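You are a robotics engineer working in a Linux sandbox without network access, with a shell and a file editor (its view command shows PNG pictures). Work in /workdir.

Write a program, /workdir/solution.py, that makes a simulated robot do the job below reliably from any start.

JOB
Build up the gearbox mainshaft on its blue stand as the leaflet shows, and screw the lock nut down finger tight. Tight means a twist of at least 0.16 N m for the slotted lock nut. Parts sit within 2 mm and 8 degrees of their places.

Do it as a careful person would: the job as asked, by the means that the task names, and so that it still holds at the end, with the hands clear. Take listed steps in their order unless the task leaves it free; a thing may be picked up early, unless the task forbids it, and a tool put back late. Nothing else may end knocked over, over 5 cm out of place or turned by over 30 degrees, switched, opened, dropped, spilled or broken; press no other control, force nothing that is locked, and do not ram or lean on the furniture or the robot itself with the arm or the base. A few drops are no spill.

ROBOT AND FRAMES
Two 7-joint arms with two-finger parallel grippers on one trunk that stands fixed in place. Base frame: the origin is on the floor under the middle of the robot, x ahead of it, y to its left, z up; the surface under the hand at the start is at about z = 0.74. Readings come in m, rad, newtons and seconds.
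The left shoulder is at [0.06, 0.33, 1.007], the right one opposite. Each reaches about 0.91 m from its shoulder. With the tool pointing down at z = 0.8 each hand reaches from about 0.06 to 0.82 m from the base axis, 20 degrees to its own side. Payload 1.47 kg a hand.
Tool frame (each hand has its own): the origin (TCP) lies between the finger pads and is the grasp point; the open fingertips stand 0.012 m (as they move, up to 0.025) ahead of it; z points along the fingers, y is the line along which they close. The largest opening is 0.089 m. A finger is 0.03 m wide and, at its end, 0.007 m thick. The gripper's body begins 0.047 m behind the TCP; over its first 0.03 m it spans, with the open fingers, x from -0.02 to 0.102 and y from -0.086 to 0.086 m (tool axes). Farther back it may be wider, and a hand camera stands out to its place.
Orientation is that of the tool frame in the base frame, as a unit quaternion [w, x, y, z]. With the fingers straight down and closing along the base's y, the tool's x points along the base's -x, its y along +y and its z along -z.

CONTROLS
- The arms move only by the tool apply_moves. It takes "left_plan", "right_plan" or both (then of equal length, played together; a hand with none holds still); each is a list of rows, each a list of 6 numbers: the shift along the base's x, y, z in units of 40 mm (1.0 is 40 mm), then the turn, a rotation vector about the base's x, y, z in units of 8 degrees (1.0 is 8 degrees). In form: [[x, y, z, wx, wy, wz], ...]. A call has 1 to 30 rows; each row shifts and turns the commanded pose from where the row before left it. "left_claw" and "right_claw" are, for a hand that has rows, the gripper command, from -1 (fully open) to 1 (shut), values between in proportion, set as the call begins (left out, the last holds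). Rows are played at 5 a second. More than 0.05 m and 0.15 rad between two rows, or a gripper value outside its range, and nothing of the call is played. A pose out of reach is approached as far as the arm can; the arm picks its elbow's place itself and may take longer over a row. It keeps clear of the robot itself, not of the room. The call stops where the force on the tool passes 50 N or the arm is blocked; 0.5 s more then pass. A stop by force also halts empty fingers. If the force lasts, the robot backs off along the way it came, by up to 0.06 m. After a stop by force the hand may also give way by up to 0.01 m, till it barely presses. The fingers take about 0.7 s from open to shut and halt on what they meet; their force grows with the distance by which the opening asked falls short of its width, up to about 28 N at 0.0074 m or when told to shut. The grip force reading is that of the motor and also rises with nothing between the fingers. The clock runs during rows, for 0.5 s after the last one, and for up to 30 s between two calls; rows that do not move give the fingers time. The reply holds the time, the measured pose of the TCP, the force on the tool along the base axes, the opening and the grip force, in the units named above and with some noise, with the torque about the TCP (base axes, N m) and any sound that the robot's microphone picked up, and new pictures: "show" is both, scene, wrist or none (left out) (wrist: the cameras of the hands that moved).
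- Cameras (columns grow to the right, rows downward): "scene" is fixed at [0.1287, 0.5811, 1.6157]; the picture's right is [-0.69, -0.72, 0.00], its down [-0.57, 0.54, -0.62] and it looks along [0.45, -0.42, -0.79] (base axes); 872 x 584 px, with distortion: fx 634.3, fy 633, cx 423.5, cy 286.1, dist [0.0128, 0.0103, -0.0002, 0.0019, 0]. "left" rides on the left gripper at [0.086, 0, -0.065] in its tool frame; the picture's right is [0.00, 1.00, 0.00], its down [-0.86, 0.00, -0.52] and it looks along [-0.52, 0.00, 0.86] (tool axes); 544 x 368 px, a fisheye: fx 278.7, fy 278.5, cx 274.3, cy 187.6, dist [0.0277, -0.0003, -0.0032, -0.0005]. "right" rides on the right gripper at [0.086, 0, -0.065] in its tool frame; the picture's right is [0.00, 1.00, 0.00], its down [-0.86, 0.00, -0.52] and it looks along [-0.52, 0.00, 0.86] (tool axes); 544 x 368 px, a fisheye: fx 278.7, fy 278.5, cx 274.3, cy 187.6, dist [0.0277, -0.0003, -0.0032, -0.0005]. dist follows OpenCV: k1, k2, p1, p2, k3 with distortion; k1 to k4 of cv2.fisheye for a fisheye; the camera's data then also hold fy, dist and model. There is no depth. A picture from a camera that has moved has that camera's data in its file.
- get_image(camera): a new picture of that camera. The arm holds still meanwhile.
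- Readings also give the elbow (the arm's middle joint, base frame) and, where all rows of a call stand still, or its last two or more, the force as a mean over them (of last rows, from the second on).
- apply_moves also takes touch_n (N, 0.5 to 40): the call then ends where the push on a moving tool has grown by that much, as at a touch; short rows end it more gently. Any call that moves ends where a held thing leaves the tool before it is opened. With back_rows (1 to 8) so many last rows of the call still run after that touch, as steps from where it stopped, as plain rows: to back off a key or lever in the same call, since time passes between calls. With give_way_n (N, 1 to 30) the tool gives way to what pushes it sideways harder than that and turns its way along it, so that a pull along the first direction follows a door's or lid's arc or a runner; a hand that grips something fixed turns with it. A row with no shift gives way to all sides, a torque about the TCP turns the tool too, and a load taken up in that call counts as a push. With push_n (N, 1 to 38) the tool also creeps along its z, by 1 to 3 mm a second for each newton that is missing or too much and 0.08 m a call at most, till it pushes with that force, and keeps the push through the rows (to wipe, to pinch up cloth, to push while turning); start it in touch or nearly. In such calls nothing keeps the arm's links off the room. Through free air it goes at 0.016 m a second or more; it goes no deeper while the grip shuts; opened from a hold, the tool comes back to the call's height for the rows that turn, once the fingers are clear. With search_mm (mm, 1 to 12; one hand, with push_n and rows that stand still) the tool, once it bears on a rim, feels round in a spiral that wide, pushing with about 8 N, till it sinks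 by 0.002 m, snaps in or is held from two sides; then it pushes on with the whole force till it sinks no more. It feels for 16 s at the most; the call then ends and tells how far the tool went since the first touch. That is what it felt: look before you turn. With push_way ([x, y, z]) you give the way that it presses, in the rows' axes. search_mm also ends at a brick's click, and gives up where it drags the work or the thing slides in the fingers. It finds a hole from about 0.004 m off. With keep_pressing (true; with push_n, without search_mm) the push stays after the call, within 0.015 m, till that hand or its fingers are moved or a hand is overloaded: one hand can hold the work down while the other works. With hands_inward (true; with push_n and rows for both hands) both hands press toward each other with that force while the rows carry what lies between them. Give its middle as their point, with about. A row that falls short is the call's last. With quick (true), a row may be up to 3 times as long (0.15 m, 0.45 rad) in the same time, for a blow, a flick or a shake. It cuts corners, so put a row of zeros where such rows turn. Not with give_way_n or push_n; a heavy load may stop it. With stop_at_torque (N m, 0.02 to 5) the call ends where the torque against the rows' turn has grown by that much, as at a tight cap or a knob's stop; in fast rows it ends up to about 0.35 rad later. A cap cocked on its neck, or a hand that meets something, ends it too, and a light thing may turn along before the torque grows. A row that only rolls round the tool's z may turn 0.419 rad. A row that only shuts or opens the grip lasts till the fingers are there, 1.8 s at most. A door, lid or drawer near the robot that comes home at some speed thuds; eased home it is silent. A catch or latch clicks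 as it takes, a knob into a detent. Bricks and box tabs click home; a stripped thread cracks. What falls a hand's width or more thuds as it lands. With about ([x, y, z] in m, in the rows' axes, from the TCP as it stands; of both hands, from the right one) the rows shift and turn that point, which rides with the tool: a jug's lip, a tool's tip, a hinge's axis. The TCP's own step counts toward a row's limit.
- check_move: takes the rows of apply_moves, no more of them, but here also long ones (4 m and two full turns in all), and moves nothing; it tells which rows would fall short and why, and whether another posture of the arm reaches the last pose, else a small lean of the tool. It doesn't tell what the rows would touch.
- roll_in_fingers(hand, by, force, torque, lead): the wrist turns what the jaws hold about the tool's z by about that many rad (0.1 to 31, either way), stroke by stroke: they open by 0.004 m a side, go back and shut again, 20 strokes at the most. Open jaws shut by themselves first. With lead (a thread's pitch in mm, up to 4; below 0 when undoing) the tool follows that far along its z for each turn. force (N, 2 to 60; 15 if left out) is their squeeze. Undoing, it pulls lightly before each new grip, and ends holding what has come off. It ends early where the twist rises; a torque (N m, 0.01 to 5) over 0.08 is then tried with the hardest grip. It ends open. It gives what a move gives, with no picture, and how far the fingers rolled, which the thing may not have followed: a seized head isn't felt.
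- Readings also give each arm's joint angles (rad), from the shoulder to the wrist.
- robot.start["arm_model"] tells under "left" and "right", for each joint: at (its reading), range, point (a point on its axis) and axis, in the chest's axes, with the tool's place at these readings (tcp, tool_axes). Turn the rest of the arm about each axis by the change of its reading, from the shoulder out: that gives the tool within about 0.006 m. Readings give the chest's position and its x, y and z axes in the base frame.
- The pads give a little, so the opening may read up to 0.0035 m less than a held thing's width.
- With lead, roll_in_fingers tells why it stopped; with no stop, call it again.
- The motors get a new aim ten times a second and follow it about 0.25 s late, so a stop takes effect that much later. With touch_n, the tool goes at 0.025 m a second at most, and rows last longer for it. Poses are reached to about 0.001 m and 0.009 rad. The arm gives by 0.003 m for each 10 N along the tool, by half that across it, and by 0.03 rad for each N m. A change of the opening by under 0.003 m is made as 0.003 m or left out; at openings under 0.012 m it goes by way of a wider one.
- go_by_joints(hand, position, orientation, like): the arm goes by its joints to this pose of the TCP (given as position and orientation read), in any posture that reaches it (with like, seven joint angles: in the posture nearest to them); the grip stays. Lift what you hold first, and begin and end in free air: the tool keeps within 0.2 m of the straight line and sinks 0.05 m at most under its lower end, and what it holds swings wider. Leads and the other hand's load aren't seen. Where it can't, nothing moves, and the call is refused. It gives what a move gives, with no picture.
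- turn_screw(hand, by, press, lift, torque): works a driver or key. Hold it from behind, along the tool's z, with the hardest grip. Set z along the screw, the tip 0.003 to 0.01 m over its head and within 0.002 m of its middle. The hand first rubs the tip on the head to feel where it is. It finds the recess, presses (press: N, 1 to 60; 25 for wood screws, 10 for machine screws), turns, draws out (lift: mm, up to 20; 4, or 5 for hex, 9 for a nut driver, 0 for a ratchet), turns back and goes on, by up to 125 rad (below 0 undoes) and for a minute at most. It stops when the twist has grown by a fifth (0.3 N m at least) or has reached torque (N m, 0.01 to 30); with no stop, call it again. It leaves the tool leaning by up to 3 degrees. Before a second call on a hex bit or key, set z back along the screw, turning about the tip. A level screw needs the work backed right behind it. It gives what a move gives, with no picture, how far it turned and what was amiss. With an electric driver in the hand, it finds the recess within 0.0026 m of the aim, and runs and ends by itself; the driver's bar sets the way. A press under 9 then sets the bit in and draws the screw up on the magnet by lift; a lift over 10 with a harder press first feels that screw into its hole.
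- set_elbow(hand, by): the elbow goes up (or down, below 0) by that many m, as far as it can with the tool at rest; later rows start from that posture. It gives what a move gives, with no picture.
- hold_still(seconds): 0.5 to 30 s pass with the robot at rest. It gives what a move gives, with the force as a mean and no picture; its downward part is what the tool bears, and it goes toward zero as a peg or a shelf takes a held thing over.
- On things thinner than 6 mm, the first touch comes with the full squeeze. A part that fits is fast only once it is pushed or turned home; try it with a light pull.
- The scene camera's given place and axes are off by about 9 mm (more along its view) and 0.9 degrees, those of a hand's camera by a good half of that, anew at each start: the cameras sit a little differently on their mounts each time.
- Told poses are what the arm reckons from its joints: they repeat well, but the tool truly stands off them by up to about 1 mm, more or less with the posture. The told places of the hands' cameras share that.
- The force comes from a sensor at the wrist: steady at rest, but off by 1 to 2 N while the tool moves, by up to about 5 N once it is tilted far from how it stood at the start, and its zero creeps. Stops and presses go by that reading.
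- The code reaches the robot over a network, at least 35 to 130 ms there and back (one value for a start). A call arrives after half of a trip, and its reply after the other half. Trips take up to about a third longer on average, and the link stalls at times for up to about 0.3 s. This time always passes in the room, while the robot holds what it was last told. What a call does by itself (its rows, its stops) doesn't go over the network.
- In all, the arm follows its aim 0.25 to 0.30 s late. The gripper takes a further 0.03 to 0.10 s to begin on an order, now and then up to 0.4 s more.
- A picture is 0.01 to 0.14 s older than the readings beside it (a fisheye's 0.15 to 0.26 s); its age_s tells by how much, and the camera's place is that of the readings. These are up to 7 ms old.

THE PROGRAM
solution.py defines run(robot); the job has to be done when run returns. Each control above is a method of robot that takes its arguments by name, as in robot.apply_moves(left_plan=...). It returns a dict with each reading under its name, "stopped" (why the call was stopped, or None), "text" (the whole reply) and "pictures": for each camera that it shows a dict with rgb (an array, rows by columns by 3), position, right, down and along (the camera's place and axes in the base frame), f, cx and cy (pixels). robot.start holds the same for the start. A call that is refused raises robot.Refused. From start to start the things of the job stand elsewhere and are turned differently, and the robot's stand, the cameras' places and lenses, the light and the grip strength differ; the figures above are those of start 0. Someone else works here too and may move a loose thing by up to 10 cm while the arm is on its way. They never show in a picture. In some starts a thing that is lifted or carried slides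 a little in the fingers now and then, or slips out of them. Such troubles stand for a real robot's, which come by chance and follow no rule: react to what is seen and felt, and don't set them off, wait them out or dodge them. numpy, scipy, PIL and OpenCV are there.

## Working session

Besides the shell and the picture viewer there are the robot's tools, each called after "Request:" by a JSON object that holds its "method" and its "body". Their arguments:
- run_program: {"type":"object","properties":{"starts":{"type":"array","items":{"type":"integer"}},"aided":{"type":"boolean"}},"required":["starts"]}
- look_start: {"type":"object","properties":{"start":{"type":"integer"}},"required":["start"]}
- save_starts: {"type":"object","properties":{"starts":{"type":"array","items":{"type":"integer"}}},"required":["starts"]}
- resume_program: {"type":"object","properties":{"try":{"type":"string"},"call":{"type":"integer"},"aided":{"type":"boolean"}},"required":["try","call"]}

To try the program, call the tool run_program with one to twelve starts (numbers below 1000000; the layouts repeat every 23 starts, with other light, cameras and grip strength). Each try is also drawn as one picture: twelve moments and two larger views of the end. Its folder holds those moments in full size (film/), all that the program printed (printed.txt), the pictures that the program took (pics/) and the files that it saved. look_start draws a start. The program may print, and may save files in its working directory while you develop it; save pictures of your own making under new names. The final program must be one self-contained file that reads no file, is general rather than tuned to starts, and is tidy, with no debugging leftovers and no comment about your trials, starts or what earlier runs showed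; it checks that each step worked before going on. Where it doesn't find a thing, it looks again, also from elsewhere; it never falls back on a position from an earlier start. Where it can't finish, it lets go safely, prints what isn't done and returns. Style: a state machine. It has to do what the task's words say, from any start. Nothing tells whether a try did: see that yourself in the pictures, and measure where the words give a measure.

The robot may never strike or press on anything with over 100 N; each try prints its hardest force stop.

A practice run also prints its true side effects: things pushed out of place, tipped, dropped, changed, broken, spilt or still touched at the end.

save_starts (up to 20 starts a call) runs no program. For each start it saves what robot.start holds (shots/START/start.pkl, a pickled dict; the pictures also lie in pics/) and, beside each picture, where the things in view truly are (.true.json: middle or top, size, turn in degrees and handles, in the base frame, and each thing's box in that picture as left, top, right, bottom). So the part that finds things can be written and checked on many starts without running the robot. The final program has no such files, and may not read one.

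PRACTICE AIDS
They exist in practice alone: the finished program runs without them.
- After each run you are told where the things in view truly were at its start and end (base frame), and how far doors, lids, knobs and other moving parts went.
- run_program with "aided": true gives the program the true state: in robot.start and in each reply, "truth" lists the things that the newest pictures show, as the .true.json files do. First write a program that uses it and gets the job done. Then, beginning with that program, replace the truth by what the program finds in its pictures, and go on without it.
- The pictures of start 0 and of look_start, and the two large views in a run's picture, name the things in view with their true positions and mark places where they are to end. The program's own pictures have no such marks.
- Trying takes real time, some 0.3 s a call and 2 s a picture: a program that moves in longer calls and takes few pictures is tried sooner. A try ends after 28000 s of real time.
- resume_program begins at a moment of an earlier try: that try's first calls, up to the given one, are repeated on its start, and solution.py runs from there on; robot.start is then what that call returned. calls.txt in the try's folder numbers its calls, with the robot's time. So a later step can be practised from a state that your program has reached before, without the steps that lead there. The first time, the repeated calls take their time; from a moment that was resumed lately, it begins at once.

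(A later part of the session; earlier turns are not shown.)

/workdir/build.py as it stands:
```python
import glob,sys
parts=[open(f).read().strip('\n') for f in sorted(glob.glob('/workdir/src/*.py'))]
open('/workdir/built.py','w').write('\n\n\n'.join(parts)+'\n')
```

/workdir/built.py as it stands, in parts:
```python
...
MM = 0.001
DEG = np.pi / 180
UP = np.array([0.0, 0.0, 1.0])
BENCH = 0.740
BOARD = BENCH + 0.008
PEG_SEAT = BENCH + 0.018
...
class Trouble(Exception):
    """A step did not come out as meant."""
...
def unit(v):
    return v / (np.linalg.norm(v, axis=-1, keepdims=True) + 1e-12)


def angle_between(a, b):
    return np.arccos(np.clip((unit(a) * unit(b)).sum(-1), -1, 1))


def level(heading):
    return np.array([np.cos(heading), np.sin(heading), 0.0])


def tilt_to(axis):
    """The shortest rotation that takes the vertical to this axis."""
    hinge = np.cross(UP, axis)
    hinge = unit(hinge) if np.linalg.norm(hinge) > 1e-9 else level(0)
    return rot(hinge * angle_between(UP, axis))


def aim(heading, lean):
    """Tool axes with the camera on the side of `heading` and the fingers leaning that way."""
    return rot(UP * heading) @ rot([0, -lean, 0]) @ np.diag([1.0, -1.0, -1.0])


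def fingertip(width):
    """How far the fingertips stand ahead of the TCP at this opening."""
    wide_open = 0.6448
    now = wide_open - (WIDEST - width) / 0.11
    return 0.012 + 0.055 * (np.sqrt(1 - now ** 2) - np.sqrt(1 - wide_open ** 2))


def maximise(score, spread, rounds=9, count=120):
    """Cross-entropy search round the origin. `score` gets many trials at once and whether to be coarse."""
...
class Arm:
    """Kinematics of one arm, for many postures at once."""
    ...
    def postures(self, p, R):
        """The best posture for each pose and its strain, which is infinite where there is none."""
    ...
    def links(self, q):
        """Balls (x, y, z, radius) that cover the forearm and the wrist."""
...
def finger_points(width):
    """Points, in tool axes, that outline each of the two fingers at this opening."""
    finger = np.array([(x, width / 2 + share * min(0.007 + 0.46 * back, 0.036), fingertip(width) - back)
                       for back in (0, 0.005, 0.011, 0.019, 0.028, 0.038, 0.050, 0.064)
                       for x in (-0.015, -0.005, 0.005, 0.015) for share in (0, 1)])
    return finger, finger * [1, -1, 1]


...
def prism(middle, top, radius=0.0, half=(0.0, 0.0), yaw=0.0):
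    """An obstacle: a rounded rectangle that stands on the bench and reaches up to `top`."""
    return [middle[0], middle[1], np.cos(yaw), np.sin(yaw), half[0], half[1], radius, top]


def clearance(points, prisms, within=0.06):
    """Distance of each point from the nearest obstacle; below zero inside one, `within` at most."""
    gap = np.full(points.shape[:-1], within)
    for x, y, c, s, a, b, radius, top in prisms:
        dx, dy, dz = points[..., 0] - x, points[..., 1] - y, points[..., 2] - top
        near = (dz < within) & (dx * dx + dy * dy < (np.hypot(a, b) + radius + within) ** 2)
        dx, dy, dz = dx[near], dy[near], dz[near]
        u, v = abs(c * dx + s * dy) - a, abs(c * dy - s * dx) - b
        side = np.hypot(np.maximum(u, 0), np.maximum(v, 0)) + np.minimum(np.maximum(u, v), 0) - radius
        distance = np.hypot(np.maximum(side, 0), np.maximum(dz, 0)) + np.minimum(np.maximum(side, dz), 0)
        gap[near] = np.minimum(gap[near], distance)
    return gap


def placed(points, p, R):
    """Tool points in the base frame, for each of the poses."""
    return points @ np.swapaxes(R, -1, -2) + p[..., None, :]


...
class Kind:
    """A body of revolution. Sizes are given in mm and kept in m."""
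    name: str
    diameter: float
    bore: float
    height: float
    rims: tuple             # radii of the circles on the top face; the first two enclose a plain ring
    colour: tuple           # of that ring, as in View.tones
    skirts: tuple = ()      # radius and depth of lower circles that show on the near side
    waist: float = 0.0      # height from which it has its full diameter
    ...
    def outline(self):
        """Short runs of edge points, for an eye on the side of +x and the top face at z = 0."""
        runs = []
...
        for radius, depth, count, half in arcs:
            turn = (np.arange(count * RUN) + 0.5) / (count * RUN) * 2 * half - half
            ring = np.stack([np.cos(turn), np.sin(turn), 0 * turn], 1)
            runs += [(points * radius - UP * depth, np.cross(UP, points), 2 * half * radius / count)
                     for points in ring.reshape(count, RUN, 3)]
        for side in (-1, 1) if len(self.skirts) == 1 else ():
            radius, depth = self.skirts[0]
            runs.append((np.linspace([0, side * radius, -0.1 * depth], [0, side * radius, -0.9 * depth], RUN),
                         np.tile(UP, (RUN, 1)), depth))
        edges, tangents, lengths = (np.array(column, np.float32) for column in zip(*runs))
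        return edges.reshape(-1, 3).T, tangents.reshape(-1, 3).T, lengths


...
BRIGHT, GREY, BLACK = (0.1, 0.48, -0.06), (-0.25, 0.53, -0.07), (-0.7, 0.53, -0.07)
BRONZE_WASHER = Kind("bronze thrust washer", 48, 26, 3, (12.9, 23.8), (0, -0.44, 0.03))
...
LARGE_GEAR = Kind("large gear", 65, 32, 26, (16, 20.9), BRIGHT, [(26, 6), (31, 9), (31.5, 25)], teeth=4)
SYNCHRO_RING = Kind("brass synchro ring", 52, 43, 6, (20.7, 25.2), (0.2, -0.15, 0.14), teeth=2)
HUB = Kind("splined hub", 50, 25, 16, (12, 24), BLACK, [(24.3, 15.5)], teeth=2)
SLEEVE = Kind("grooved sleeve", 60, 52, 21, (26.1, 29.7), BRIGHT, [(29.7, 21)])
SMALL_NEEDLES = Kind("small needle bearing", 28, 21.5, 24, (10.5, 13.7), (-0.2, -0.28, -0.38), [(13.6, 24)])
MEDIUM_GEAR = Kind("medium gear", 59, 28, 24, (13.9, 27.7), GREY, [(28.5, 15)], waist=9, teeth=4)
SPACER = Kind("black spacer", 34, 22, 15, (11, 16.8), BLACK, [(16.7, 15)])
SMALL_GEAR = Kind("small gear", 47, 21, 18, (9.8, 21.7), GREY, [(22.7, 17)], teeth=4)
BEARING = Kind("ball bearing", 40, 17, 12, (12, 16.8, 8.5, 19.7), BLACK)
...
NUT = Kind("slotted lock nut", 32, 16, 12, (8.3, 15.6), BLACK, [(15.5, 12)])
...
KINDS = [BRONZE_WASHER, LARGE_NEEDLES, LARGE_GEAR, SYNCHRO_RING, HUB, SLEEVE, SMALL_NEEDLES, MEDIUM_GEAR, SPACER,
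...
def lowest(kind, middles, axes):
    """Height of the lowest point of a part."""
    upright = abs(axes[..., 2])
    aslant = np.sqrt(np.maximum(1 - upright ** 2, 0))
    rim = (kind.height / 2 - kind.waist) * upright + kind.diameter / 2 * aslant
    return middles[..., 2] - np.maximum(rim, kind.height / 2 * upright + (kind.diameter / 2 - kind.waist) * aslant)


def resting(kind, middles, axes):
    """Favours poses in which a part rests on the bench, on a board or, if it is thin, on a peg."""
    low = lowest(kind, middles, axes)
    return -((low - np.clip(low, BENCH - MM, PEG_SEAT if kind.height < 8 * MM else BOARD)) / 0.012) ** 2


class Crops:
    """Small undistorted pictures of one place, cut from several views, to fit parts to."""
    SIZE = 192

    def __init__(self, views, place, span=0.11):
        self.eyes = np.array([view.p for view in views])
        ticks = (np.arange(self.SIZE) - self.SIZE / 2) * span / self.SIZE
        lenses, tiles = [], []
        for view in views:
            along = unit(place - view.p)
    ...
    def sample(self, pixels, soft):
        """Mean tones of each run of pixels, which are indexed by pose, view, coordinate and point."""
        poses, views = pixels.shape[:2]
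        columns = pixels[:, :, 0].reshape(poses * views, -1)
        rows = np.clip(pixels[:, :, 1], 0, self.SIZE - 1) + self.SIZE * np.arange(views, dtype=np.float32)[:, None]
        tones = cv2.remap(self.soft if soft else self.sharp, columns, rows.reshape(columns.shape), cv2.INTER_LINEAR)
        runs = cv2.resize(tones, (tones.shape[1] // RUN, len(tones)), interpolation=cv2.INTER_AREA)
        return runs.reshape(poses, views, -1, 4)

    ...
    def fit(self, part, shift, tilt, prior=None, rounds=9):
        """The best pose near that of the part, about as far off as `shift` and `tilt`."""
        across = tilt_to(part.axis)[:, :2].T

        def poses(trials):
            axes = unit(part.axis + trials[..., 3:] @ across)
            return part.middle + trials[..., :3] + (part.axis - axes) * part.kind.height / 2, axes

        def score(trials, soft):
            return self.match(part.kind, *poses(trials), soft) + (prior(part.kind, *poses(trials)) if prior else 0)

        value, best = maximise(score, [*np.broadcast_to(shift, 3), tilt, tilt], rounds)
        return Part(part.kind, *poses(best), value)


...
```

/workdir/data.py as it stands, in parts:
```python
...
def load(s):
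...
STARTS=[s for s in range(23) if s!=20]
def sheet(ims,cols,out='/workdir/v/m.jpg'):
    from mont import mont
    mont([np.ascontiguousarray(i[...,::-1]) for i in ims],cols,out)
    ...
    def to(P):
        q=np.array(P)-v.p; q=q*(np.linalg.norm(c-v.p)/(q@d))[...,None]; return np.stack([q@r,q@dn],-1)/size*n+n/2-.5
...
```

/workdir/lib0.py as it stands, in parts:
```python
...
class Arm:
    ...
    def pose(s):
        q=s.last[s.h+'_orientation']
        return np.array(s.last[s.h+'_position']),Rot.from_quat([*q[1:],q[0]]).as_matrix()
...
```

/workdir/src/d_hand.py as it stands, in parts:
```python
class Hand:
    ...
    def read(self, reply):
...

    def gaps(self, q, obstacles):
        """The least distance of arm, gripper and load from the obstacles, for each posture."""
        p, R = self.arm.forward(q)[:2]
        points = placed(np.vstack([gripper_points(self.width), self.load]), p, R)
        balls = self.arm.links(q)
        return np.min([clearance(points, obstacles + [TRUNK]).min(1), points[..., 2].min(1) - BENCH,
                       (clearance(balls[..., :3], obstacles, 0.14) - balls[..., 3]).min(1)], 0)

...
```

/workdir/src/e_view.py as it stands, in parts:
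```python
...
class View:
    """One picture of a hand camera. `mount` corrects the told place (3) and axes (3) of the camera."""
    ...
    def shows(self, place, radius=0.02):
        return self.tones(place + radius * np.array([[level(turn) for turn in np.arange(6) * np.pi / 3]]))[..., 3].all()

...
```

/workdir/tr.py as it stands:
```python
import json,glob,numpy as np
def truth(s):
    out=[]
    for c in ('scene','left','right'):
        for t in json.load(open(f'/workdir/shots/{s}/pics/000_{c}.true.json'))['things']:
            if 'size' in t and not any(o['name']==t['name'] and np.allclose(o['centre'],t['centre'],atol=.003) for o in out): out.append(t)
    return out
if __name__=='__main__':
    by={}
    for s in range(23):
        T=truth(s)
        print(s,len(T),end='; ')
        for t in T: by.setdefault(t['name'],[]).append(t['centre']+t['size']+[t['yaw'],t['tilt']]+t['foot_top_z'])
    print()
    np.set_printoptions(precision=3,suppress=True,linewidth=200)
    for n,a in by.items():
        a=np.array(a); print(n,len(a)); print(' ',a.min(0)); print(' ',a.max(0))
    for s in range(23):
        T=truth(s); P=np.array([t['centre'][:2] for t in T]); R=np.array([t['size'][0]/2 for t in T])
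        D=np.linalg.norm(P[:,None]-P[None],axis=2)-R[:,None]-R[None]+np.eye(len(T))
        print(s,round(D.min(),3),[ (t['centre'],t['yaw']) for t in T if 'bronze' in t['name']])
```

```bash
cd /workdir; cat > src/c_room.py <<'E'
CELL = 0.002
CORNER = np.array([0.21, -0.60])
GRID = CORNER + CELL * np.moveaxis(np.indices((420, 780)), 0, -1)


def look_up(chart, places):
    cells = np.moveaxis((places[..., :2] - CORNER) / CELL, -1, 0)
    return ndimage.map_coordinates(chart, cells, order=1, mode="nearest")


def box_points(xs, ys, zs, spacing):
    ticks = [np.linspace(a, b, int(np.ceil((b - a) / spacing)) + 1) for a, b in (xs, ys, zs)]
    return np.stack(np.meshgrid(*ticks), -1).reshape(-1, 3)


GRIPPER_BODY = np.vstack([
    box_points((-0.020, 0.028), (-0.030, 0.030), (-0.047, -0.047), 0.012),
    box_points((-0.022, 0.030), (-0.045, 0.045), (-0.095, -0.070), 0.026),
    box_points((-0.037, 0.037), (-0.040, 0.040), (-0.150, -0.120), 0.030),
    box_points((-0.053, -0.030), (-0.016, 0.016), (-0.110, -0.075), 0.018),
    box_points((0.070, 0.102), (-0.014, 0.014), (-0.090, -0.058), 0.016),
    np.linspace([0.035, 0, -0.120], [0.075, 0, -0.085], 4)])


def finger_points(width):
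    """Points, in tool axes, that outline each of the two fingers at this opening."""
    finger = np.array([(x, width / 2 + share * min(0.007 + 0.46 * back, 0.036), fingertip(width) - back)
                       for back in (0, 0.005, 0.011, 0.019, 0.028, 0.038, 0.050, 0.064)
                       for x in (-0.015, -0.005, 0.005, 0.015) for share in (0, 1)])
    return finger, finger * [1, -1, 1]


def gripper_points(width):
    return np.vstack([*finger_points(width), GRIPPER_BODY])


def placed(points, p, R):
    """Tool points in the base frame, for each of the poses."""
    return points @ np.swapaxes(R, -1, -2) + p[..., None, :]


@dataclass
class Prism:
    """An obstacle: a rounded rectangle that stands on the bench and reaches up to `top`."""
    middle: tuple
    top: float
    radius: float = 0.0
    half: tuple = (0.0, 0.0)
    yaw: float = 0.0

    def beside(self, points):
        """Level distance of the points from its sides; below zero within them."""
        dx, dy, c, s = points[..., 0] - self.middle[0], points[..., 1] - self.middle[1], *level(self.yaw)[:2]
        u, v = abs(c * dx + s * dy) - self.half[0], abs(c * dy - s * dx) - self.half[1]
        return np.hypot(np.maximum(u, 0), np.maximum(v, 0)) + np.minimum(np.maximum(u, v), 0) - self.radius


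@dataclass
class Room:
    """Obstacles: prisms, and a chart of the distance from whatever is tall."""
    prisms: list
    tall: np.ndarray = None

    def clearance(self, points, within=0.06):
        """Distance of each point from the nearest obstacle; below zero inside one, `within` at most."""
        flat = points.reshape(-1, 3)
        gap = np.full(len(flat), within)
        for prism in self.prisms:
            near = np.flatnonzero(flat[:, 2] < prism.top + within)
            near = near[abs(flat[near, 1] - prism.middle[1]) < np.hypot(*prism.half) + prism.radius + within]
            side, above = prism.beside(flat[near]), flat[near, 2] - prism.top
            distance = np.hypot(np.maximum(side, 0), np.maximum(above, 0)) + np.minimum(np.maximum(side, above), 0)
            gap[near] = np.minimum(gap[near], distance)
        if self.tall is not None:
            above = flat[:, 2] - np.where(flat[:, 1] > 0.58, 2.0, BENCH + 0.28)
            gap = np.minimum(gap, np.maximum(look_up(self.tall, flat), above))
        return gap.reshape(points.shape[:-1])


TRUNK = Prism((0, 0), 1.4, radius=0.17)
UNEXPLORED = Room([TRUNK, Prism((0.6, 0.1), 0.92, half=(0.4, 0.9)), Prism((1.05, 0.1), 1.03, half=(0.2, 0.9)),
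                   Prism((0.5, 0.9), 2.0, half=(1.0, 0.28))])
E
cat > src/f_fit.py <<'E'
RUN = 4


@dataclass(eq=False)
class Kind:
    """A body of revolution. Sizes are given in mm and kept in m."""
    name: str
    diameter: float
    bore: float
    height: float
    rims: tuple             # radii of the circles on the top face; the first two enclose a plain ring
    colour: tuple           # of that ring, as in View.tones
    skirts: tuple = ()      # radius and depth of lower circles that show on the near side
    teeth: float = 0.0      # how deep they are
    belt: tuple = None      # from and up to which height it has its full diameter
    splines: int = 0

    def __post_init__(self):
        self.belt = MM * np.array(self.belt or (0, self.height))
        self.diameter, self.bore, self.height = MM * self.diameter, MM * self.bore, MM * self.height
        self.rims, self.skirts = MM * np.array(self.rims), MM * np.array(self.skirts).reshape(-1, 2)
        self.thin = self.height < 8 * MM
        self.edges, self.tangents, self.lengths = self.outline()
        toothed = np.hypot(*self.edges[:2]) > self.diameter / 2 - self.teeth * MM
        self.blur = np.float32(MM * (0.8 + 0.35 * self.teeth * toothed))

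    def outline(self):
        """Short runs of edge points, for an eye on the side of +x and the top face at z = 0."""
        runs = []
        arcs = [(r, 0.8 * MM, 8, np.pi) for r in self.rims] + [(r, depth, 4, 1.35) for r, depth in self.skirts]
        for radius, depth, count, half in arcs:
            turn = (np.arange(count * RUN) + 0.5) / (count * RUN) * 2 * half - half
            ring = np.stack([np.cos(turn), np.sin(turn), 0 * turn], 1)
            runs += [(points * radius - UP * depth, np.cross(UP, points), 2 * half * radius / count)
                     for points in ring.reshape(count, RUN, 3)]
        for side in (-1, 1) if len(self.skirts) == 1 else ():
            radius, depth = self.skirts[0]
            runs.append((np.linspace([0, side * radius, -0.1 * depth], [0, side * radius, -0.9 * depth], RUN),
                         np.tile(UP, (RUN, 1)), depth))
        edges, tangents, lengths = (np.array(column, np.float32) for column in zip(*runs))
        return edges.reshape(-1, 3).T, tangents.reshape(-1, 3).T, lengths


BRIGHT, GREY, BLACK = (0.1, 0.48, -0.06), (-0.25, 0.53, -0.07), (-0.7, 0.53, -0.07)
BRONZE, BRASS, RED = (0.0, -0.44, 0.03), (0.2, -0.15, 0.14), (-0.2, -0.28, -0.38)
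THRUST_WASHER = Kind("bronze thrust washer", 48, 26, 3, (12.9, 23.8), BRONZE)
LARGE_NEEDLES = Kind("large needle bearing", 32, 25.5, 26, (12.8, 15.8), BRIGHT, [(15.6, 25.5)])
LARGE_GEAR = Kind("large gear", 65, 32, 26, (16, 20.9), BRIGHT, [(26, 6), (31, 9), (31.5, 25)], 4, belt=(0, 17))
SYNCHRO_RING = Kind("brass synchro ring", 52, 43, 6, (20.7, 25.2), BRASS, teeth=2)
HUB = Kind("splined hub", 50, 25, 16, (12, 24), BLACK, [(24.3, 15.5)], 2, splines=6)
SLEEVE = Kind("grooved sleeve", 60, 52, 21, (26.1, 29.7), BRIGHT, [(29.7, 21)], splines=18)
SMALL_NEEDLES = Kind("small needle bearing", 28, 21.5, 24, (10.5, 13.7), RED, [(13.6, 24)])
MEDIUM_GEAR = Kind("medium gear", 59, 28, 24, (13.9, 27.7), GREY, [(28.5, 15)], 4, belt=(8, 24))
SPACER = Kind("black spacer", 34, 22, 15, (11, 16.8), BLACK, [(16.7, 15)])
SMALL_GEAR = Kind("small gear", 47, 21, 18, (9.8, 21.7), GREY, [(22.7, 17)], 4, splines=6)
BALL_BEARING = Kind("ball bearing", 40, 17, 12, (12, 16.8, 8.5, 19.7), BLACK)
STEEL_WASHER = Kind("steel washer", 32, 17, 2, (8.2, 15.8), BRIGHT)
LOCK_NUT = Kind("slotted lock nut", 32, 16, 12, (8.3, 15.6), BLACK, [(15.5, 12)])
SHAFT_TIP = Kind("shaft tip", 15, 0, 18, (2, 7.3), BRIGHT, [(7.5, 17)])

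# The leaflet's order, with the height of each seat over the bench.
STEPS = [(THRUST_WASHER, 0.044), (LARGE_NEEDLES, 0.047), (LARGE_GEAR, 0.047), (SYNCHRO_RING, 0.067), (HUB, 0.073),
         (SLEEVE, 0.0706), (SYNCHRO_RING, 0.089), (SMALL_NEEDLES, 0.089), (MEDIUM_GEAR, 0.089), (SPACER, 0.113),
         (SMALL_GEAR, 0.128), (BALL_BEARING, 0.146), (STEEL_WASHER, 0.157), (LOCK_NUT, 0.159)]


def lowest(kind, middles, axes):
    """Height of the lowest point of a part."""
    upright = abs(axes[..., 2])
    aslant = np.sqrt(np.maximum(1 - upright ** 2, 0))
    rim = (kind.height / 2 - kind.belt[0]) * upright + kind.diameter / 2 * aslant
    return middles[..., 2] - np.maximum(rim, kind.height / 2 * upright + (kind.diameter / 2 - kind.belt[0]) * aslant)


def resting(kind, middles, axes):
    """Favours poses in which a part rests on the bench, on a board or, if it is thin, on a peg."""
    low = lowest(kind, middles, axes)
    return -((low - np.clip(low, BENCH - MM, PEG_SEAT if kind.thin else BOARD)) / 0.012) ** 2


@dataclass(eq=False)
class Part:
    kind: Kind
    middle: np.ndarray
    axis: np.ndarray
    score: float = 0.0

    @property
    def foot(self):
        return self.middle - self.axis * self.kind.height / 2

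    @property
    def tilt(self):
        return angle_between(self.axis, UP)

    @property
    def low(self):
        return lowest(self.kind, self.middle, self.axis)

    def moved(self, p, R):
        return Part(self.kind, p + R @ self.middle, R @ self.axis, self.score)

    def prism(self):
        radius = np.hypot(self.kind.diameter, self.kind.height * min(1, 2.5 * np.sin(self.tilt))) / 2
        return Prism(self.middle, 2 * self.middle[2] - self.low, radius)


def apart(a, b, half):
    """How much two tones differ: from 0 to 1, and 0.5 at a distance of `half`."""
    distance = np.sqrt(((a - b) ** 2) @ np.float32([1, 1.7, 3.8, 0]))
    return distance / (distance + np.float32(half))


class Crops:
    """Small undistorted pictures of one place, cut from several views, to fit parts to."""
    SIZE, SPAN = 192, 0.11

    def __init__(self, views, place):
        self.eyes, self.scale = np.array([view.p for view in views]), self.SIZE / self.SPAN
        ticks = (np.arange(self.SIZE) - self.SIZE / 2) / self.scale
        lenses, tiles = [], []
        for view in views:
            along = unit(place - view.p)
            right = unit(np.cross(view.R[:, 1], along))
            down = np.cross(along, right)
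            tiles.append(view.tones(place + ticks[None, :, None] * right + ticks[:, None, None] * down))
            zoom = np.linalg.norm(place - view.p) * self.scale
            lenses.append([zoom * right + self.SIZE / 2 * along, zoom * down + self.SIZE / 2 * along, along])
        self.lenses, self.sharp = np.array(lenses), np.vstack(tiles)
        self.soft = np.vstack([cv2.GaussianBlur(tile, (0, 0), 0.9 * MM * self.scale) for tile in tiles])

    def sample(self, pixels, soft):
        """Mean tones of each run of pixels, which are indexed by pose, view, coordinate and point."""
        poses, views = pixels.shape[:2]
        columns = pixels[:, :, 0].reshape(poses * views, -1)
        rows = np.clip(pixels[:, :, 1], 0, self.SIZE - 1) + self.SIZE * np.arange(views, dtype=np.float32)[:, None]
        tones = cv2.remap(self.soft if soft else self.sharp, columns, rows.reshape(columns.shape), cv2.INTER_LINEAR)
        runs = cv2.resize(tones, (tones.shape[1] // RUN, len(tones)), interpolation=cv2.INTER_AREA)
        return runs.reshape(poses, views, -1, 4)

    def edges(self, kind, middles, axes, soft=False):
        """Tones outside and inside each run of edge points, whether the run shows, and the tones of the face."""
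        to_eye = self.eyes - middles[:, None]
        up = axes[:, None] * np.sign((to_eye * axes[:, None]).sum(-1, keepdims=True))
        aside = unit(np.cross(up, to_eye))
        frame = (self.lenses @ np.stack([np.cross(aside, up), aside, up], -1)).astype(np.float32)
        origin = (self.lenses @ (up * kind.height / 2 - to_eye)[..., None]).astype(np.float32)
        points, tangents = frame @ kind.edges + origin, frame @ kind.tangents
        pixels = points[:, :, :2] / points[:, :, 2:]
        tangents = tangents[:, :, :2] - pixels * tangents[:, :, 2:]
        normals = np.stack([-tangents[:, :, 1], tangents[:, :, 0]], 2)
        normals *= (kind.blur + np.float32(0.6 * MM * soft)) * np.float32(self.scale) / np.sqrt(
            normals[:, :, :1] ** 2 + normals[:, :, 1:] ** 2 + np.float32(1e-6))
        outer, inner = self.sample(pixels + normals, soft), self.sample(pixels - normals, soft)
        face = self.sample((pixels[..., :8 * RUN] + pixels[..., 8 * RUN:16 * RUN]) / 2, soft)
        weight = (face[..., 3:] > 0.95) + np.float32(1e-4)
        face = (face * weight).sum(2, keepdims=True) / weight.sum(2, keepdims=True)
        return outer, inner, np.minimum(outer[..., 3], inner[..., 3]) > 0.95, face

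    def match(self, kind, middles, axes, soft):
        """How well the outline of this kind lies on edges in the pictures, at each pose."""
        outer, inner, shown, face = self.edges(kind, middles, axes, soft)
        evidence = apart(outer, inner, 0.4) - np.float32(0.25)
        plain = apart(outer[:, :, :16], face, 0.4) - apart(inner[:, :, :16], face, 0.4)
        evidence[..., :16] += plain * np.repeat(np.float32([-0.6, 0.6]), 8)
        strange = (((face[:, :, 0, :3] - kind.colour) / [0.5, 0.14, 0.06]) ** 2).sum(-1)
        return ((evidence * shown) @ kind.lengths / kind.lengths.sum() - 0.25 * strange / (strange + 8)).mean(1)

    def judge(self, part):
        """How surely the part is of its kind: whole rims, a plain face of the right colour, walls below it."""
        kind, count = part.kind, 8 * len(part.kind.rims)
        outer, inner, shown, face = (tones[0] for tones in self.edges(kind, part.middle[None], part.axis[None]))
        contrast = np.where(shown, apart(outer, inner, 0.15), 0.4)
        rims = np.sort(contrast[:, :count].reshape(len(shown), -1, 8))[..., :3].mean()
        walls = contrast[:, count:].mean() - 0.6 if len(kind.skirts) else 0
        rough = np.where(shown[:, :16], apart(np.hstack([outer[:, :8], inner[:, 8:16]]), face, 0.15), 0.5).mean()
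        strange = (((np.median(face[:, 0, :3], 0) - kind.colour) / [0.4, 0.12, 0.05]) ** 2).sum()
        return rims - rough + 0.6 * walls - 0.16 * np.log1p(strange)

    def fit(self, part, shift, tilt, prior=None, rounds=9):
        """The best pose near that of the part, about as far off as `shift` and `tilt`."""
        across = tilt_to(part.axis)[:, :2].T

        def poses(trials):
            axes = unit(part.axis + trials[..., 3:] @ across)
            return part.middle + trials[..., :3] + (part.axis - axes) * part.kind.height / 2, axes

        def score(trials, soft):
            return self.match(part.kind, *poses(trials), soft) + (prior(part.kind, *poses(trials)) if prior else 0)

        value, best = maximise(score, [*np.broadcast_to(shift, 3), tilt, tilt], rounds)
        return Part(part.kind, *poses(best), value)

    def search(self, kind, place):
        """The best fit for a part of this kind that stands, leans or lies near the place."""
        guesses = [(BENCH + 0.005 + kind.height / 2, UP, 0.004, 0.17)]
        if kind.thin:
            guesses += [(PEG_SEAT + kind.height / 2, UP, (0.007, 0.007, 0.001), 0.01)]
        if kind.height > 0.7 * kind.diameter:
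            guesses += [(BENCH + 0.003 + kind.diameter / 2, level(turn * np.pi / 4), 0.004, 0.2) for turn in range(4)]
        return max((self.fit(Part(kind, np.array([*place[:2], z]), axis), shift, tilt, resting)
                    for z, axis, shift, tilt in guesses), key=lambda part: part.score)
E
cat > src/g_chart.py <<'E'
def mosaic(views, height):
    """The median tones of all views on a level plane, and how many views show each cell."""
    points = np.dstack([GRID, np.full(GRID.shape[:2], height)])
    layers = np.full((len(views), *points.shape), np.inf, np.float16)
    for layer, view in zip(layers, views):
        tones = view.tones(points)
        shown = (tones[..., 3] > 0) & (np.linalg.norm(points - view.p, axis=-1) < 0.56)
        layer[shown] = tones[shown, :3]
    count = np.isfinite(layers[..., 0]).sum(0)
    layers.sort(0)
    middle = sum(np.take_along_axis(layers, (np.maximum(count - k, 0) // 2)[None, ..., None], 0)[0] for k in (0, 1))
    return np.where(count[..., None] > 0, middle.astype(np.float32) / 2, 0), count


def find_rectangle(chart, half, top, allowed):
    """The prism of about this size along whose outline the chart steps up the most."""
    along = np.linspace(-0.9, 0.9, 16)
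    outline = np.vstack([np.stack([along * 0 + side, along][::order], 1) for side in (-1, 1) for order in (-1, 1)])
    normals = np.trunc(outline)

    def step(x, y, yaw, a, b, reach):
        ends = (outline * np.stack([a, b], 1)[:, None] + reach * np.array([-normals, normals])[:, None]) @ [1, 1j]
        ends = ends * np.exp(1j * yaw)[:, None] + (x + 1j * y)[:, None]
        inner, outer = look_up(chart, np.stack([ends.real, ends.imag], -1))
        return (inner - outer).mean(1)

    places = GRID[::5, ::5][(allowed & (ndimage.uniform_filter(chart, int(min(half) / CELL)) > 0.6))[::5, ::5]]
    if not len(places):
        raise Trouble("the stand or a board is not in sight")
    trials = np.array([(x, y, yaw, *half) for x, y in places for yaw in np.arange(-90, 90, 10) * DEG])
    start = trials[np.argmax(np.hstack([step(*some.T, 0.014) for some in np.array_split(trials, 18)]))]
    change = maximise(lambda trials, soft: step(*(start + trials).T, 0.006 if soft else 0.002),
                      [0.005, 0.005, 0.06, 0.003, 0.003], 12)[1]
    x, y, yaw, a, b = start + change
    return Prism((x, y), top, half=(a, b), yaw=yaw)


def round_things(odd):
    """Places where something round stands out in a chart, the clearest first."""
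    x, y = np.mgrid[-22:23, -22:23] * CELL
    radius, sector = np.hypot(x, y), np.arctan2(y, x) // (np.pi / 3) % 6
    response = 0
    for inner, outer in (0.006, 0.016), (0.011, 0.024), (0.019, 0.028), (0.016, 0.031):
        body, around = (radius > inner) & (radius < outer), (radius > outer + 0.004) & (radius < outer + 0.011)
        sectors = np.sort([cv2.filter2D(odd, -1, body * (sector == k) / body.sum() * 6) for k in range(6)], 0)
        inside = 0.5 * sectors.mean(0) + 0.5 * sectors[:2].mean(0)
        response = np.maximum(response, inside - 0.6 * cv2.filter2D(odd, -1, around / around.sum()))
    peaks = (response == ndimage.maximum_filter(response, 15)) & (response > 0.15)
    return GRID[peaks][np.argsort(-response[peaks])][:36]


class Bench:
    """What stands on the bench: the stand's plate, the boards, tall things, the parts and other small things."""

    def __init__(self, views, kinds, mistakes):
        tones, count = mosaic(views, BOARD)
        x, y = GRID[..., 0], GRID[..., 1]
        blue = ndimage.grey_closing(np.clip(tones[..., 1] / 0.25 - 2.4, 0, 1), 11)
        self.plate = find_rectangle(blue, (0.045, 0.052), BENCH + 0.013, (count > 1) & (x < 0.8))
        stand, pale = self.plate.beside(GRID), np.clip(tones[..., 1] / 0.3 - 0.3, 0, 1)
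        self.boards = [find_rectangle(pale, (0.15, 0.098), BOARD, (stand < 0.3) & (x < 0.75) & (side > 0.1))
                       for side in (y - self.plate.middle[1], self.plate.middle[1] - y)]
        boards = np.minimum(*(board.beside(GRID) for board in self.boards))

        foreign = (pale > 0.5) & (boards > 0.006) & (stand > 0.006) | (count == 0) & ((y > 0.5) | (x > 0.7))
        foreign = ndimage.binary_opening(foreign, np.ones((5, 5)), border_value=1)
        labels, number = ndimage.label(foreign)
        large = ndimage.sum(foreign, labels, np.arange(number + 1)) * CELL ** 2 > 0.007
        tall = ndimage.binary_opening(large[labels], np.ones((9, 9)), border_value=1)
        self.tall = np.float32(CELL * (ndimage.distance_transform_edt(~tall) - ndimage.distance_transform_edt(tall)))

        white, odd = np.median(tones[boards < -0.01], 0), 0
        for layer in tones, mosaic(views, BENCH + 0.023)[0]:
            share = np.where(abs(boards) < 0.012, np.clip(layer[..., 1] / white[1], 0, 1), boards < 0)[..., None]
            distance = np.linalg.norm((layer - share * white) * ([0.8, 2.5, 5] + share * [1, 0, 0]), axis=-1)
            odd = odd + np.clip(distance - 0.18, 0, 0.6)
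        sites = round_things(np.float32(odd * (self.tall > 0.008) * (stand > 0.002) * (abs(x - 0.6) < 0.37)))
        self.parts = self.identify(views, sites, kinds, mistakes)
        self.clutter = [Prism(site, BENCH + 0.024, 0.013) for site in sites
                        if all(part.prism().beside(site) > 0.008 for part in self.parts)]

    @staticmethod
    def identify(views, sites, kinds, mistakes):
        """Shares out the sites among the parts, so that all together fit best."""
        fits = []
        for site in sites:
            place = np.array([*site, BENCH + 0.02])
            near = sorted((view for view in views if view.shows(place)), key=lambda v: np.linalg.norm(v.p - place))
            if len(near) < 2:
                continue
            crops = Crops(near[:5], place)
            for kind in dict.fromkeys(kinds):
                part = crops.search(kind, site)
                part.score = crops.judge(part) - 0.3 * min(part.tilt, 0.5) * (part.tilt < 1)
                part.score -= 0.15 * sum(wrong.kind is kind and wrong.prism().beside(part.middle) < 0 for wrong in mistakes)
                fits.append(part)
        groups = []
        for part in sorted(fits, key=lambda part: -part.score):
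            group = next((g for g in groups if np.linalg.norm((g[None].middle - part.middle)[:2]) < 0.026), None)
            if group is None:
                groups.append(group := {None: part})
            group.setdefault(part.kind, part)
        scores = np.array([[group[kind].score if kind in group else -9 for group in groups] for kind in kinds])
        return [groups[j][kinds[i]] for i, j in zip(*linear_sum_assignment(-scores)) if scores[i, j] > -9]

    def ground(self, part):
        """The height of the level ground that alone bears the part, or None if it is near an edge."""
        radius = part.prism().radius
        board, plate = min(board.beside(part.middle) for board in self.boards), self.plate.beside(part.middle)
        if board < -3 * MM:
            return PEG_SEAT if part.kind.thin and part.low > (BOARD + PEG_SEAT) / 2 - MM else BOARD
        return BENCH if min(board, plate) > radius + MM else None
E
python3 - <<'E'
s=open('/workdir/src/d_hand.py').read()
s=s.replace('''        return np.min([clearance(points, obstacles + [TRUNK]).min(1), points[..., 2].min(1) - BENCH,
                       (clearance(balls[..., :3], obstacles, 0.14) - balls[..., 3]).min(1)], 0)''','''        return np.min([room.clearance(points).min(1), points[..., 2].min(1) - BENCH, self.arm_gaps(q, room)], 0)

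    def arm_gaps(self, q, room):
        balls = self.arm.links(q)
        return (Room(room.prisms[1:], room.tall).clearance(balls[..., :3], 0.14) - balls[..., 3]).min(1)''')
s=s.replace("        balls = self.arm.links(q)\n        return np.min","        return np.min")
s=s.replace(", obstacles)",", room)")
open('/workdir/src/d_hand.py','w').write(s)
E
export OMP_NUM_THREADS=1; ulimit -v 2500000; python3 build.py; cat > t15.py <<'E'
from data import *
ALL=[k for k,_ in STEPS]; K={k.name:k for k in ALL}; J={}
for s in STARTS[int(sys.argv[1])::2]:
    d=load(s); t0=time.process_time(); B=Bench(d['survey'],ALL,[]); dt=time.process_time()-t0; pickle.dump(B,open(f'cache/bench{s}.pkl','wb'))
    bad=[]
    for p in B.parts:
        t=min((t for t in d['parts'] if t['name']==p.kind.name),key=lambda t:np.linalg.norm(p.middle-t['centre'])); e=(p.middle-t['centre'])*1e3
        J.setdefault(p.kind.name,[[],[],[]])[0].append(p.score)
        if abs(e).max()>4 or abs(min(p.tilt/DEG,180-p.tilt/DEG)-t['tilt'])>9: bad.append((p.kind.name,e.round().tolist(),round(p.tilt/DEG),t['tilt']))
        if len(t['views'])==2 and not (s==0 and 'small needle' in t['name']):
            cr=Crops(t['views'],p.middle); J[p.kind.name][1].append(cr.judge(cr.search(p.kind,p.middle)))
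            q=p.middle+[.05,.04,0]
            if all(np.linalg.norm(q-t2['centre'])>.04 for t2 in d['parts']): cr=Crops(t['views'],q); J[p.kind.name][2].append(cr.judge(cr.search(p.kind,q)))
    print(s,round(dt,1),len(B.parts),len(B.clutter),bad)
pickle.dump(J,open(f'cache/J{sys.argv[1]}.pkl','wb'))
E
(timeout 560 python3 t15.py 0 > o1.txt 2>&1 &  timeout 560 python3 t15.py 1 > o2.txt 2>&1; wait); cat o1.txt o2.txt; python3 - <<'E'
import pickle,numpy as np
A,B=[pickle.load(open(f'/workdir/cache/J{i}.pkl','rb')) for i in (0,1)]
for n in A: print(n.ljust(22),*[np.percentile(A[n][i]+B[n][i],q).round(2) for i,q in ((0,[0,10,50]),(1,[0,10,50]),(2,[50,100]))])
E
```

```text
0 19.6 14 22 []
2 20.7 14 22 []
4 18.3 14 21 []
6 16.6 14 16 []
8 20.4 14 22 []
10 17.8 14 22 []
12 18.0 14 22 []
14 17.4 14 22 []
16 17.6 14 22 []
18 19.1 14 22 [('slotted lock nut', [0.0, -0.0, -6.0], 1, 26)]
21 15.6 14 17 []
1 18.6 14 21 []
3 20.4 14 22 [('steel washer', [-62.0, 783.0, 3.0], 33, 0)]
5 17.5 14 19 []
7 19.1 14 21 []
9 18.2 14 22 []
11 17.7 14 18 [('large needle bearing', [369.0, 599.0, -0.0], 93, 90)]
13 20.0 14 22 []
15 15.3 14 17 []
17 16.5 14 22 []
19 18.6 14 22 []
22 17.6 14 21 []
bronze thrust washer   [-0.4  -0.11 -0.07] [-0.26 -0.09  0.11] [-0.98 -0.29]
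large needle bearing   [-0.35  0.03  0.17] [-0.81  0.18  0.33] [-0.8  -0.39]
large gear             [-0.08  0.06  0.17] [0.01 0.14 0.27] [-0.84 -0.36]
brass synchro ring     [-0.08 -0.04  0.08] [-0.18 -0.11 -0.03] [-0.77 -0.15]
splined hub            [0.01 0.07 0.17] [0.23 0.25 0.33] [-0.85 -0.5 ]
grooved sleeve         [-0.11 -0.01  0.06] [-0.13  0.08  0.2 ] [-0.81 -0.45]
small needle bearing   [-0.24 -0.02  0.17] [-0.1  -0.09 -0.03] [-0.96 -0.81]
medium gear            [-0.05  0.01  0.27] [-0.    0.12  0.36] [-0.78 -0.31]
black spacer           [-0.17 -0.02  0.11] [0.18 0.24 0.27] [-0.84 -0.5 ]
small gear             [0.18 0.21 0.27] [0.05 0.09 0.3 ] [-0.69 -0.37]
ball bearing           [-0.21 -0.07  0.03] [0.08 0.11 0.3 ] [-0.7  -0.45]
steel washer           [-0.27 -0.19 -0.06] [-0.74  0.04  0.11] [-0.24 -0.14]
slotted lock nut       [-0.2   0.    0.07] [0.08 0.15 0.22] [-0.83 -0.43]
```

```bash
cd /workdir; export OMP_NUM_THREADS=1; ulimit -v 2500000; cat > t16.py <<'E'
from data import *
ims=[]
for s in map(int,sys.argv[1:]):
    d=load(s); B=pickle.load(open(f'cache/bench{s}.pkl','rb')); T=mosaic(d['survey'],BOARD)[0]
    im=np.clip(np.exp(T[...,:1]+np.stack([-T[...,1]/2,T[...,2],T[...,1]/2],-1))*[150,115,75]-12,0,255).astype(np.uint8)
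    im[abs(B.tall)<.003]=(255,0,0)
    for p,c in [(p.middle,(0,255,0)) for p in B.parts]+[(p.middle,(0,0,255)) for p in B.clutter]: cv2.circle(im,tuple(int(v) for v in ((p[:2]-CORNER)/CELL)[::-1]),3,c,-1)
    ims.append(im[::-1,::-1])
sheet(ims,2)
E
python3 t16.py 3 11 8 1
```

```text
(no output)
```

View /workdir/v/m.jpg

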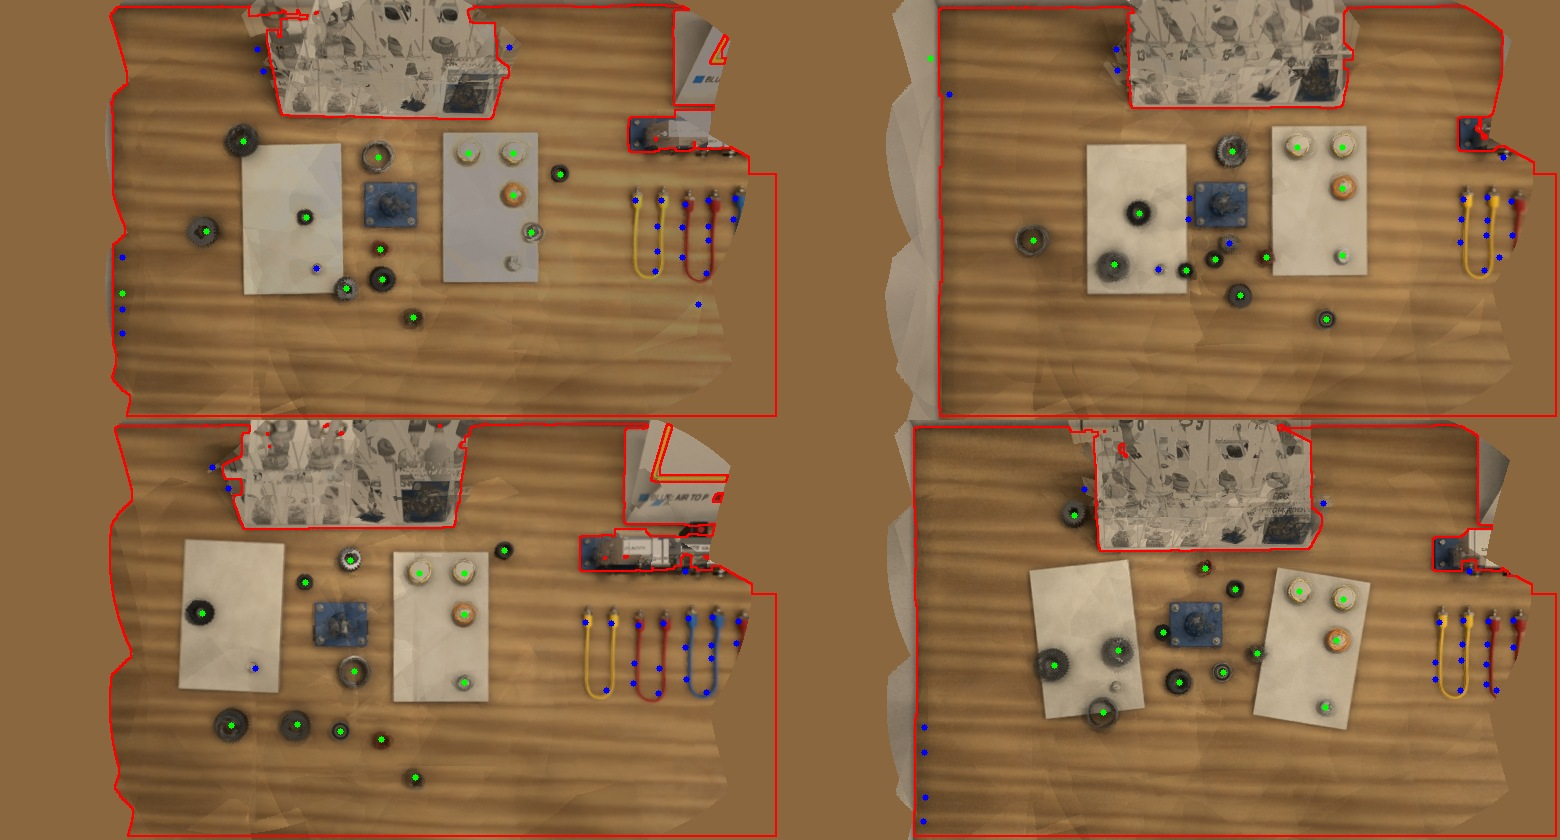

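```bash
cd /workdir; python3 - <<'E'
s=open('/workdir/src/g_chart.py').read()
s=s.replace(", border_value=1","")
s=s.replace('''    """Places where something round stands out in a chart, the clearest first."""''','''    """Places where something round stands out in a chart, and how clearly it does."""''')
s=s.replace("    return GRID[peaks][np.argsort(-response[peaks])][:36]","    return sorted(zip(GRID[peaks], response[peaks]), key=lambda site: -site[1])[:60]")
s=s.replace("        sites = round_things(np.float32(odd * (self.tall > 0.008) * (stand > 0.002) * (abs(x - 0.6) < 0.37)))\n",
"""        clear = (self.tall > np.where(y > 0.6, 0.03, 0.008)) & (stand > 0.002) & (abs(x - 0.6) < 0.37)
        sites = round_things(np.float32(odd * clear))
""")
s=s.replace("0.013) for site in sites","0.013) for site, _ in sites")
s=s.replace("        for site in sites:\n","        for site, clearness in sites:\n")
s=s.replace("part.score = crops.judge(part) - 0.3","part.score = crops.judge(part) + 0.3 * min(clearness, 0.7) - 0.3")
open('/workdir/src/g_chart.py','w').write(s)
E
export OMP_NUM_THREADS=1; ulimit -v 2500000; python3 build.py; (timeout 560 python3 t15.py 0 > o1.txt 2>&1 &  timeout 560 python3 t15.py 1 > o2.txt 2>&1; wait); cat o1.txt o2.txt | tr '\n' ';'; python3 - <<'E'
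import pickle,numpy as np
A,B=[pickle.load(open(f'/workdir/cache/J{i}.pkl','rb')) for i in (0,1)]
for n in A: print(n.ljust(22),*[np.percentile(A[n][i]+B[n][i],q).round(2) for i,q in ((0,[0,10,50]),(1,[0,10,50]),(2,[50,100]))])
E
python3 - <<'E'
from built import *
import pickle
st=pickle.load(open('/workdir/shots/0/start.pkl','rb')); A=Arm(st,'left')
H=np.arange(-180,181,10)
for sy in (.077,.177,.277):
  for lean in (0,30,45,55,65,70):
    out=[]
    for z in (.93,.79):
        R=np.array([aim(h*DEG,lean*DEG) for h in H]); p=np.array([.64,sy,z])-R@[-.015,0,.02]
        out.append(A.postures(p,R)[1])
    st_=np.max(out,0); print(sy,str(lean).rjust(2),''.join('.' if not np.isfinite(v) else str(min(9,int(v*3))) for v in st_))
print(' '*8+''.join('|' if h%90==0 else ' ' for h in H))
E
```

```text
0 19.5 14 26 [];2 21.6 14 29 [];4 19.2 14 23 [];6 14.3 14 15 [];8 22.2 14 29 [];10 18.7 14 25 [];12 19.3 14 25 [];14 18.4 14 21 [];16 20.2 14 25 [];18 21.7 14 24 [('slotted lock nut', [0.0, -0.0, -6.0], 1, 26)];21 16.1 14 16 [];1 16.5 14 18 [];3 24.2 14 32 [];5 17.2 14 18 [];7 20.4 14 26 [];9 18.7 14 25 [];11 16.7 14 16 [];13 21.2 14 26 [];15 16.9 14 18 [];17 18.4 14 21 [];19 20.4 14 25 [];22 24.1 14 30 [];bronze thrust washer   [-0.19  0.1   0.14] [-0.26 -0.09  0.11] [-0.98 -0.29]
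large needle bearing   [-0.22  0.24  0.38] [-0.27  0.18  0.33] [-0.66 -0.39]
large gear             [0.13 0.27 0.38] [0.01 0.14 0.27] [-0.84 -0.36]
brass synchro ring     [0.12 0.16 0.28] [-0.18 -0.11 -0.03] [-0.77 -0.15]
splined hub            [0.22 0.28 0.38] [0.23 0.25 0.33] [-0.85 -0.5 ]
grooved sleeve         [0.1  0.2  0.27] [-0.13  0.08  0.2 ] [-0.81 -0.45]
small needle bearing   [-0.03  0.19  0.38] [-0.1  -0.09 -0.03] [-0.96 -0.81]
medium gear            [0.16 0.22 0.48] [-0.    0.12  0.36] [-0.78 -0.31]
black spacer           [0.04 0.19 0.32] [0.18 0.24 0.27] [-0.84 -0.5 ]
small gear             [0.39 0.42 0.48] [0.05 0.09 0.3 ] [-0.69 -0.37]
ball bearing           [-0.    0.14  0.24] [0.08 0.11 0.3 ] [-0.7  -0.45]
steel washer           [-0.12 -0.1   0.09] [-0.13  0.04  0.11] [-0.24 -0.14]
slotted lock nut       [0.01 0.21 0.28] [0.08 0.15 0.22] [-0.83 -0.43]
0.077  0 0000000000000000000000000000000001100
0.077 30 .....00000000000000000000000.........
0.077 45 ......000000001111000000000..........
0.077 55 ......00000000111100000000...........
0.077 65 ......00000000022000000000...........
0.077 70 ......0000000013.100000000...........
0.177  0 0000000000000000000000000000000000110
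0.177 30 ....00000000000000000000000000.......
0.177 45 .....000000000011110000000000........
0.177 55 ......0000000001111000000000.........
0.177 65 ......0000000000220000000000.........
0.177 70 .......000000001..100000000..........
0.277  0 1000000000000000000000000000000000011
0.277 30 ...000000000000001100000000000000....
0.277 45 ......000000000111111000000000.......
0.277 55 ......0000000000.1120000000000.......
0.277 65 .......0000000001320000000000........
0.277 70 .......0000000001..1000000000........
        |        |        |        |        |
```

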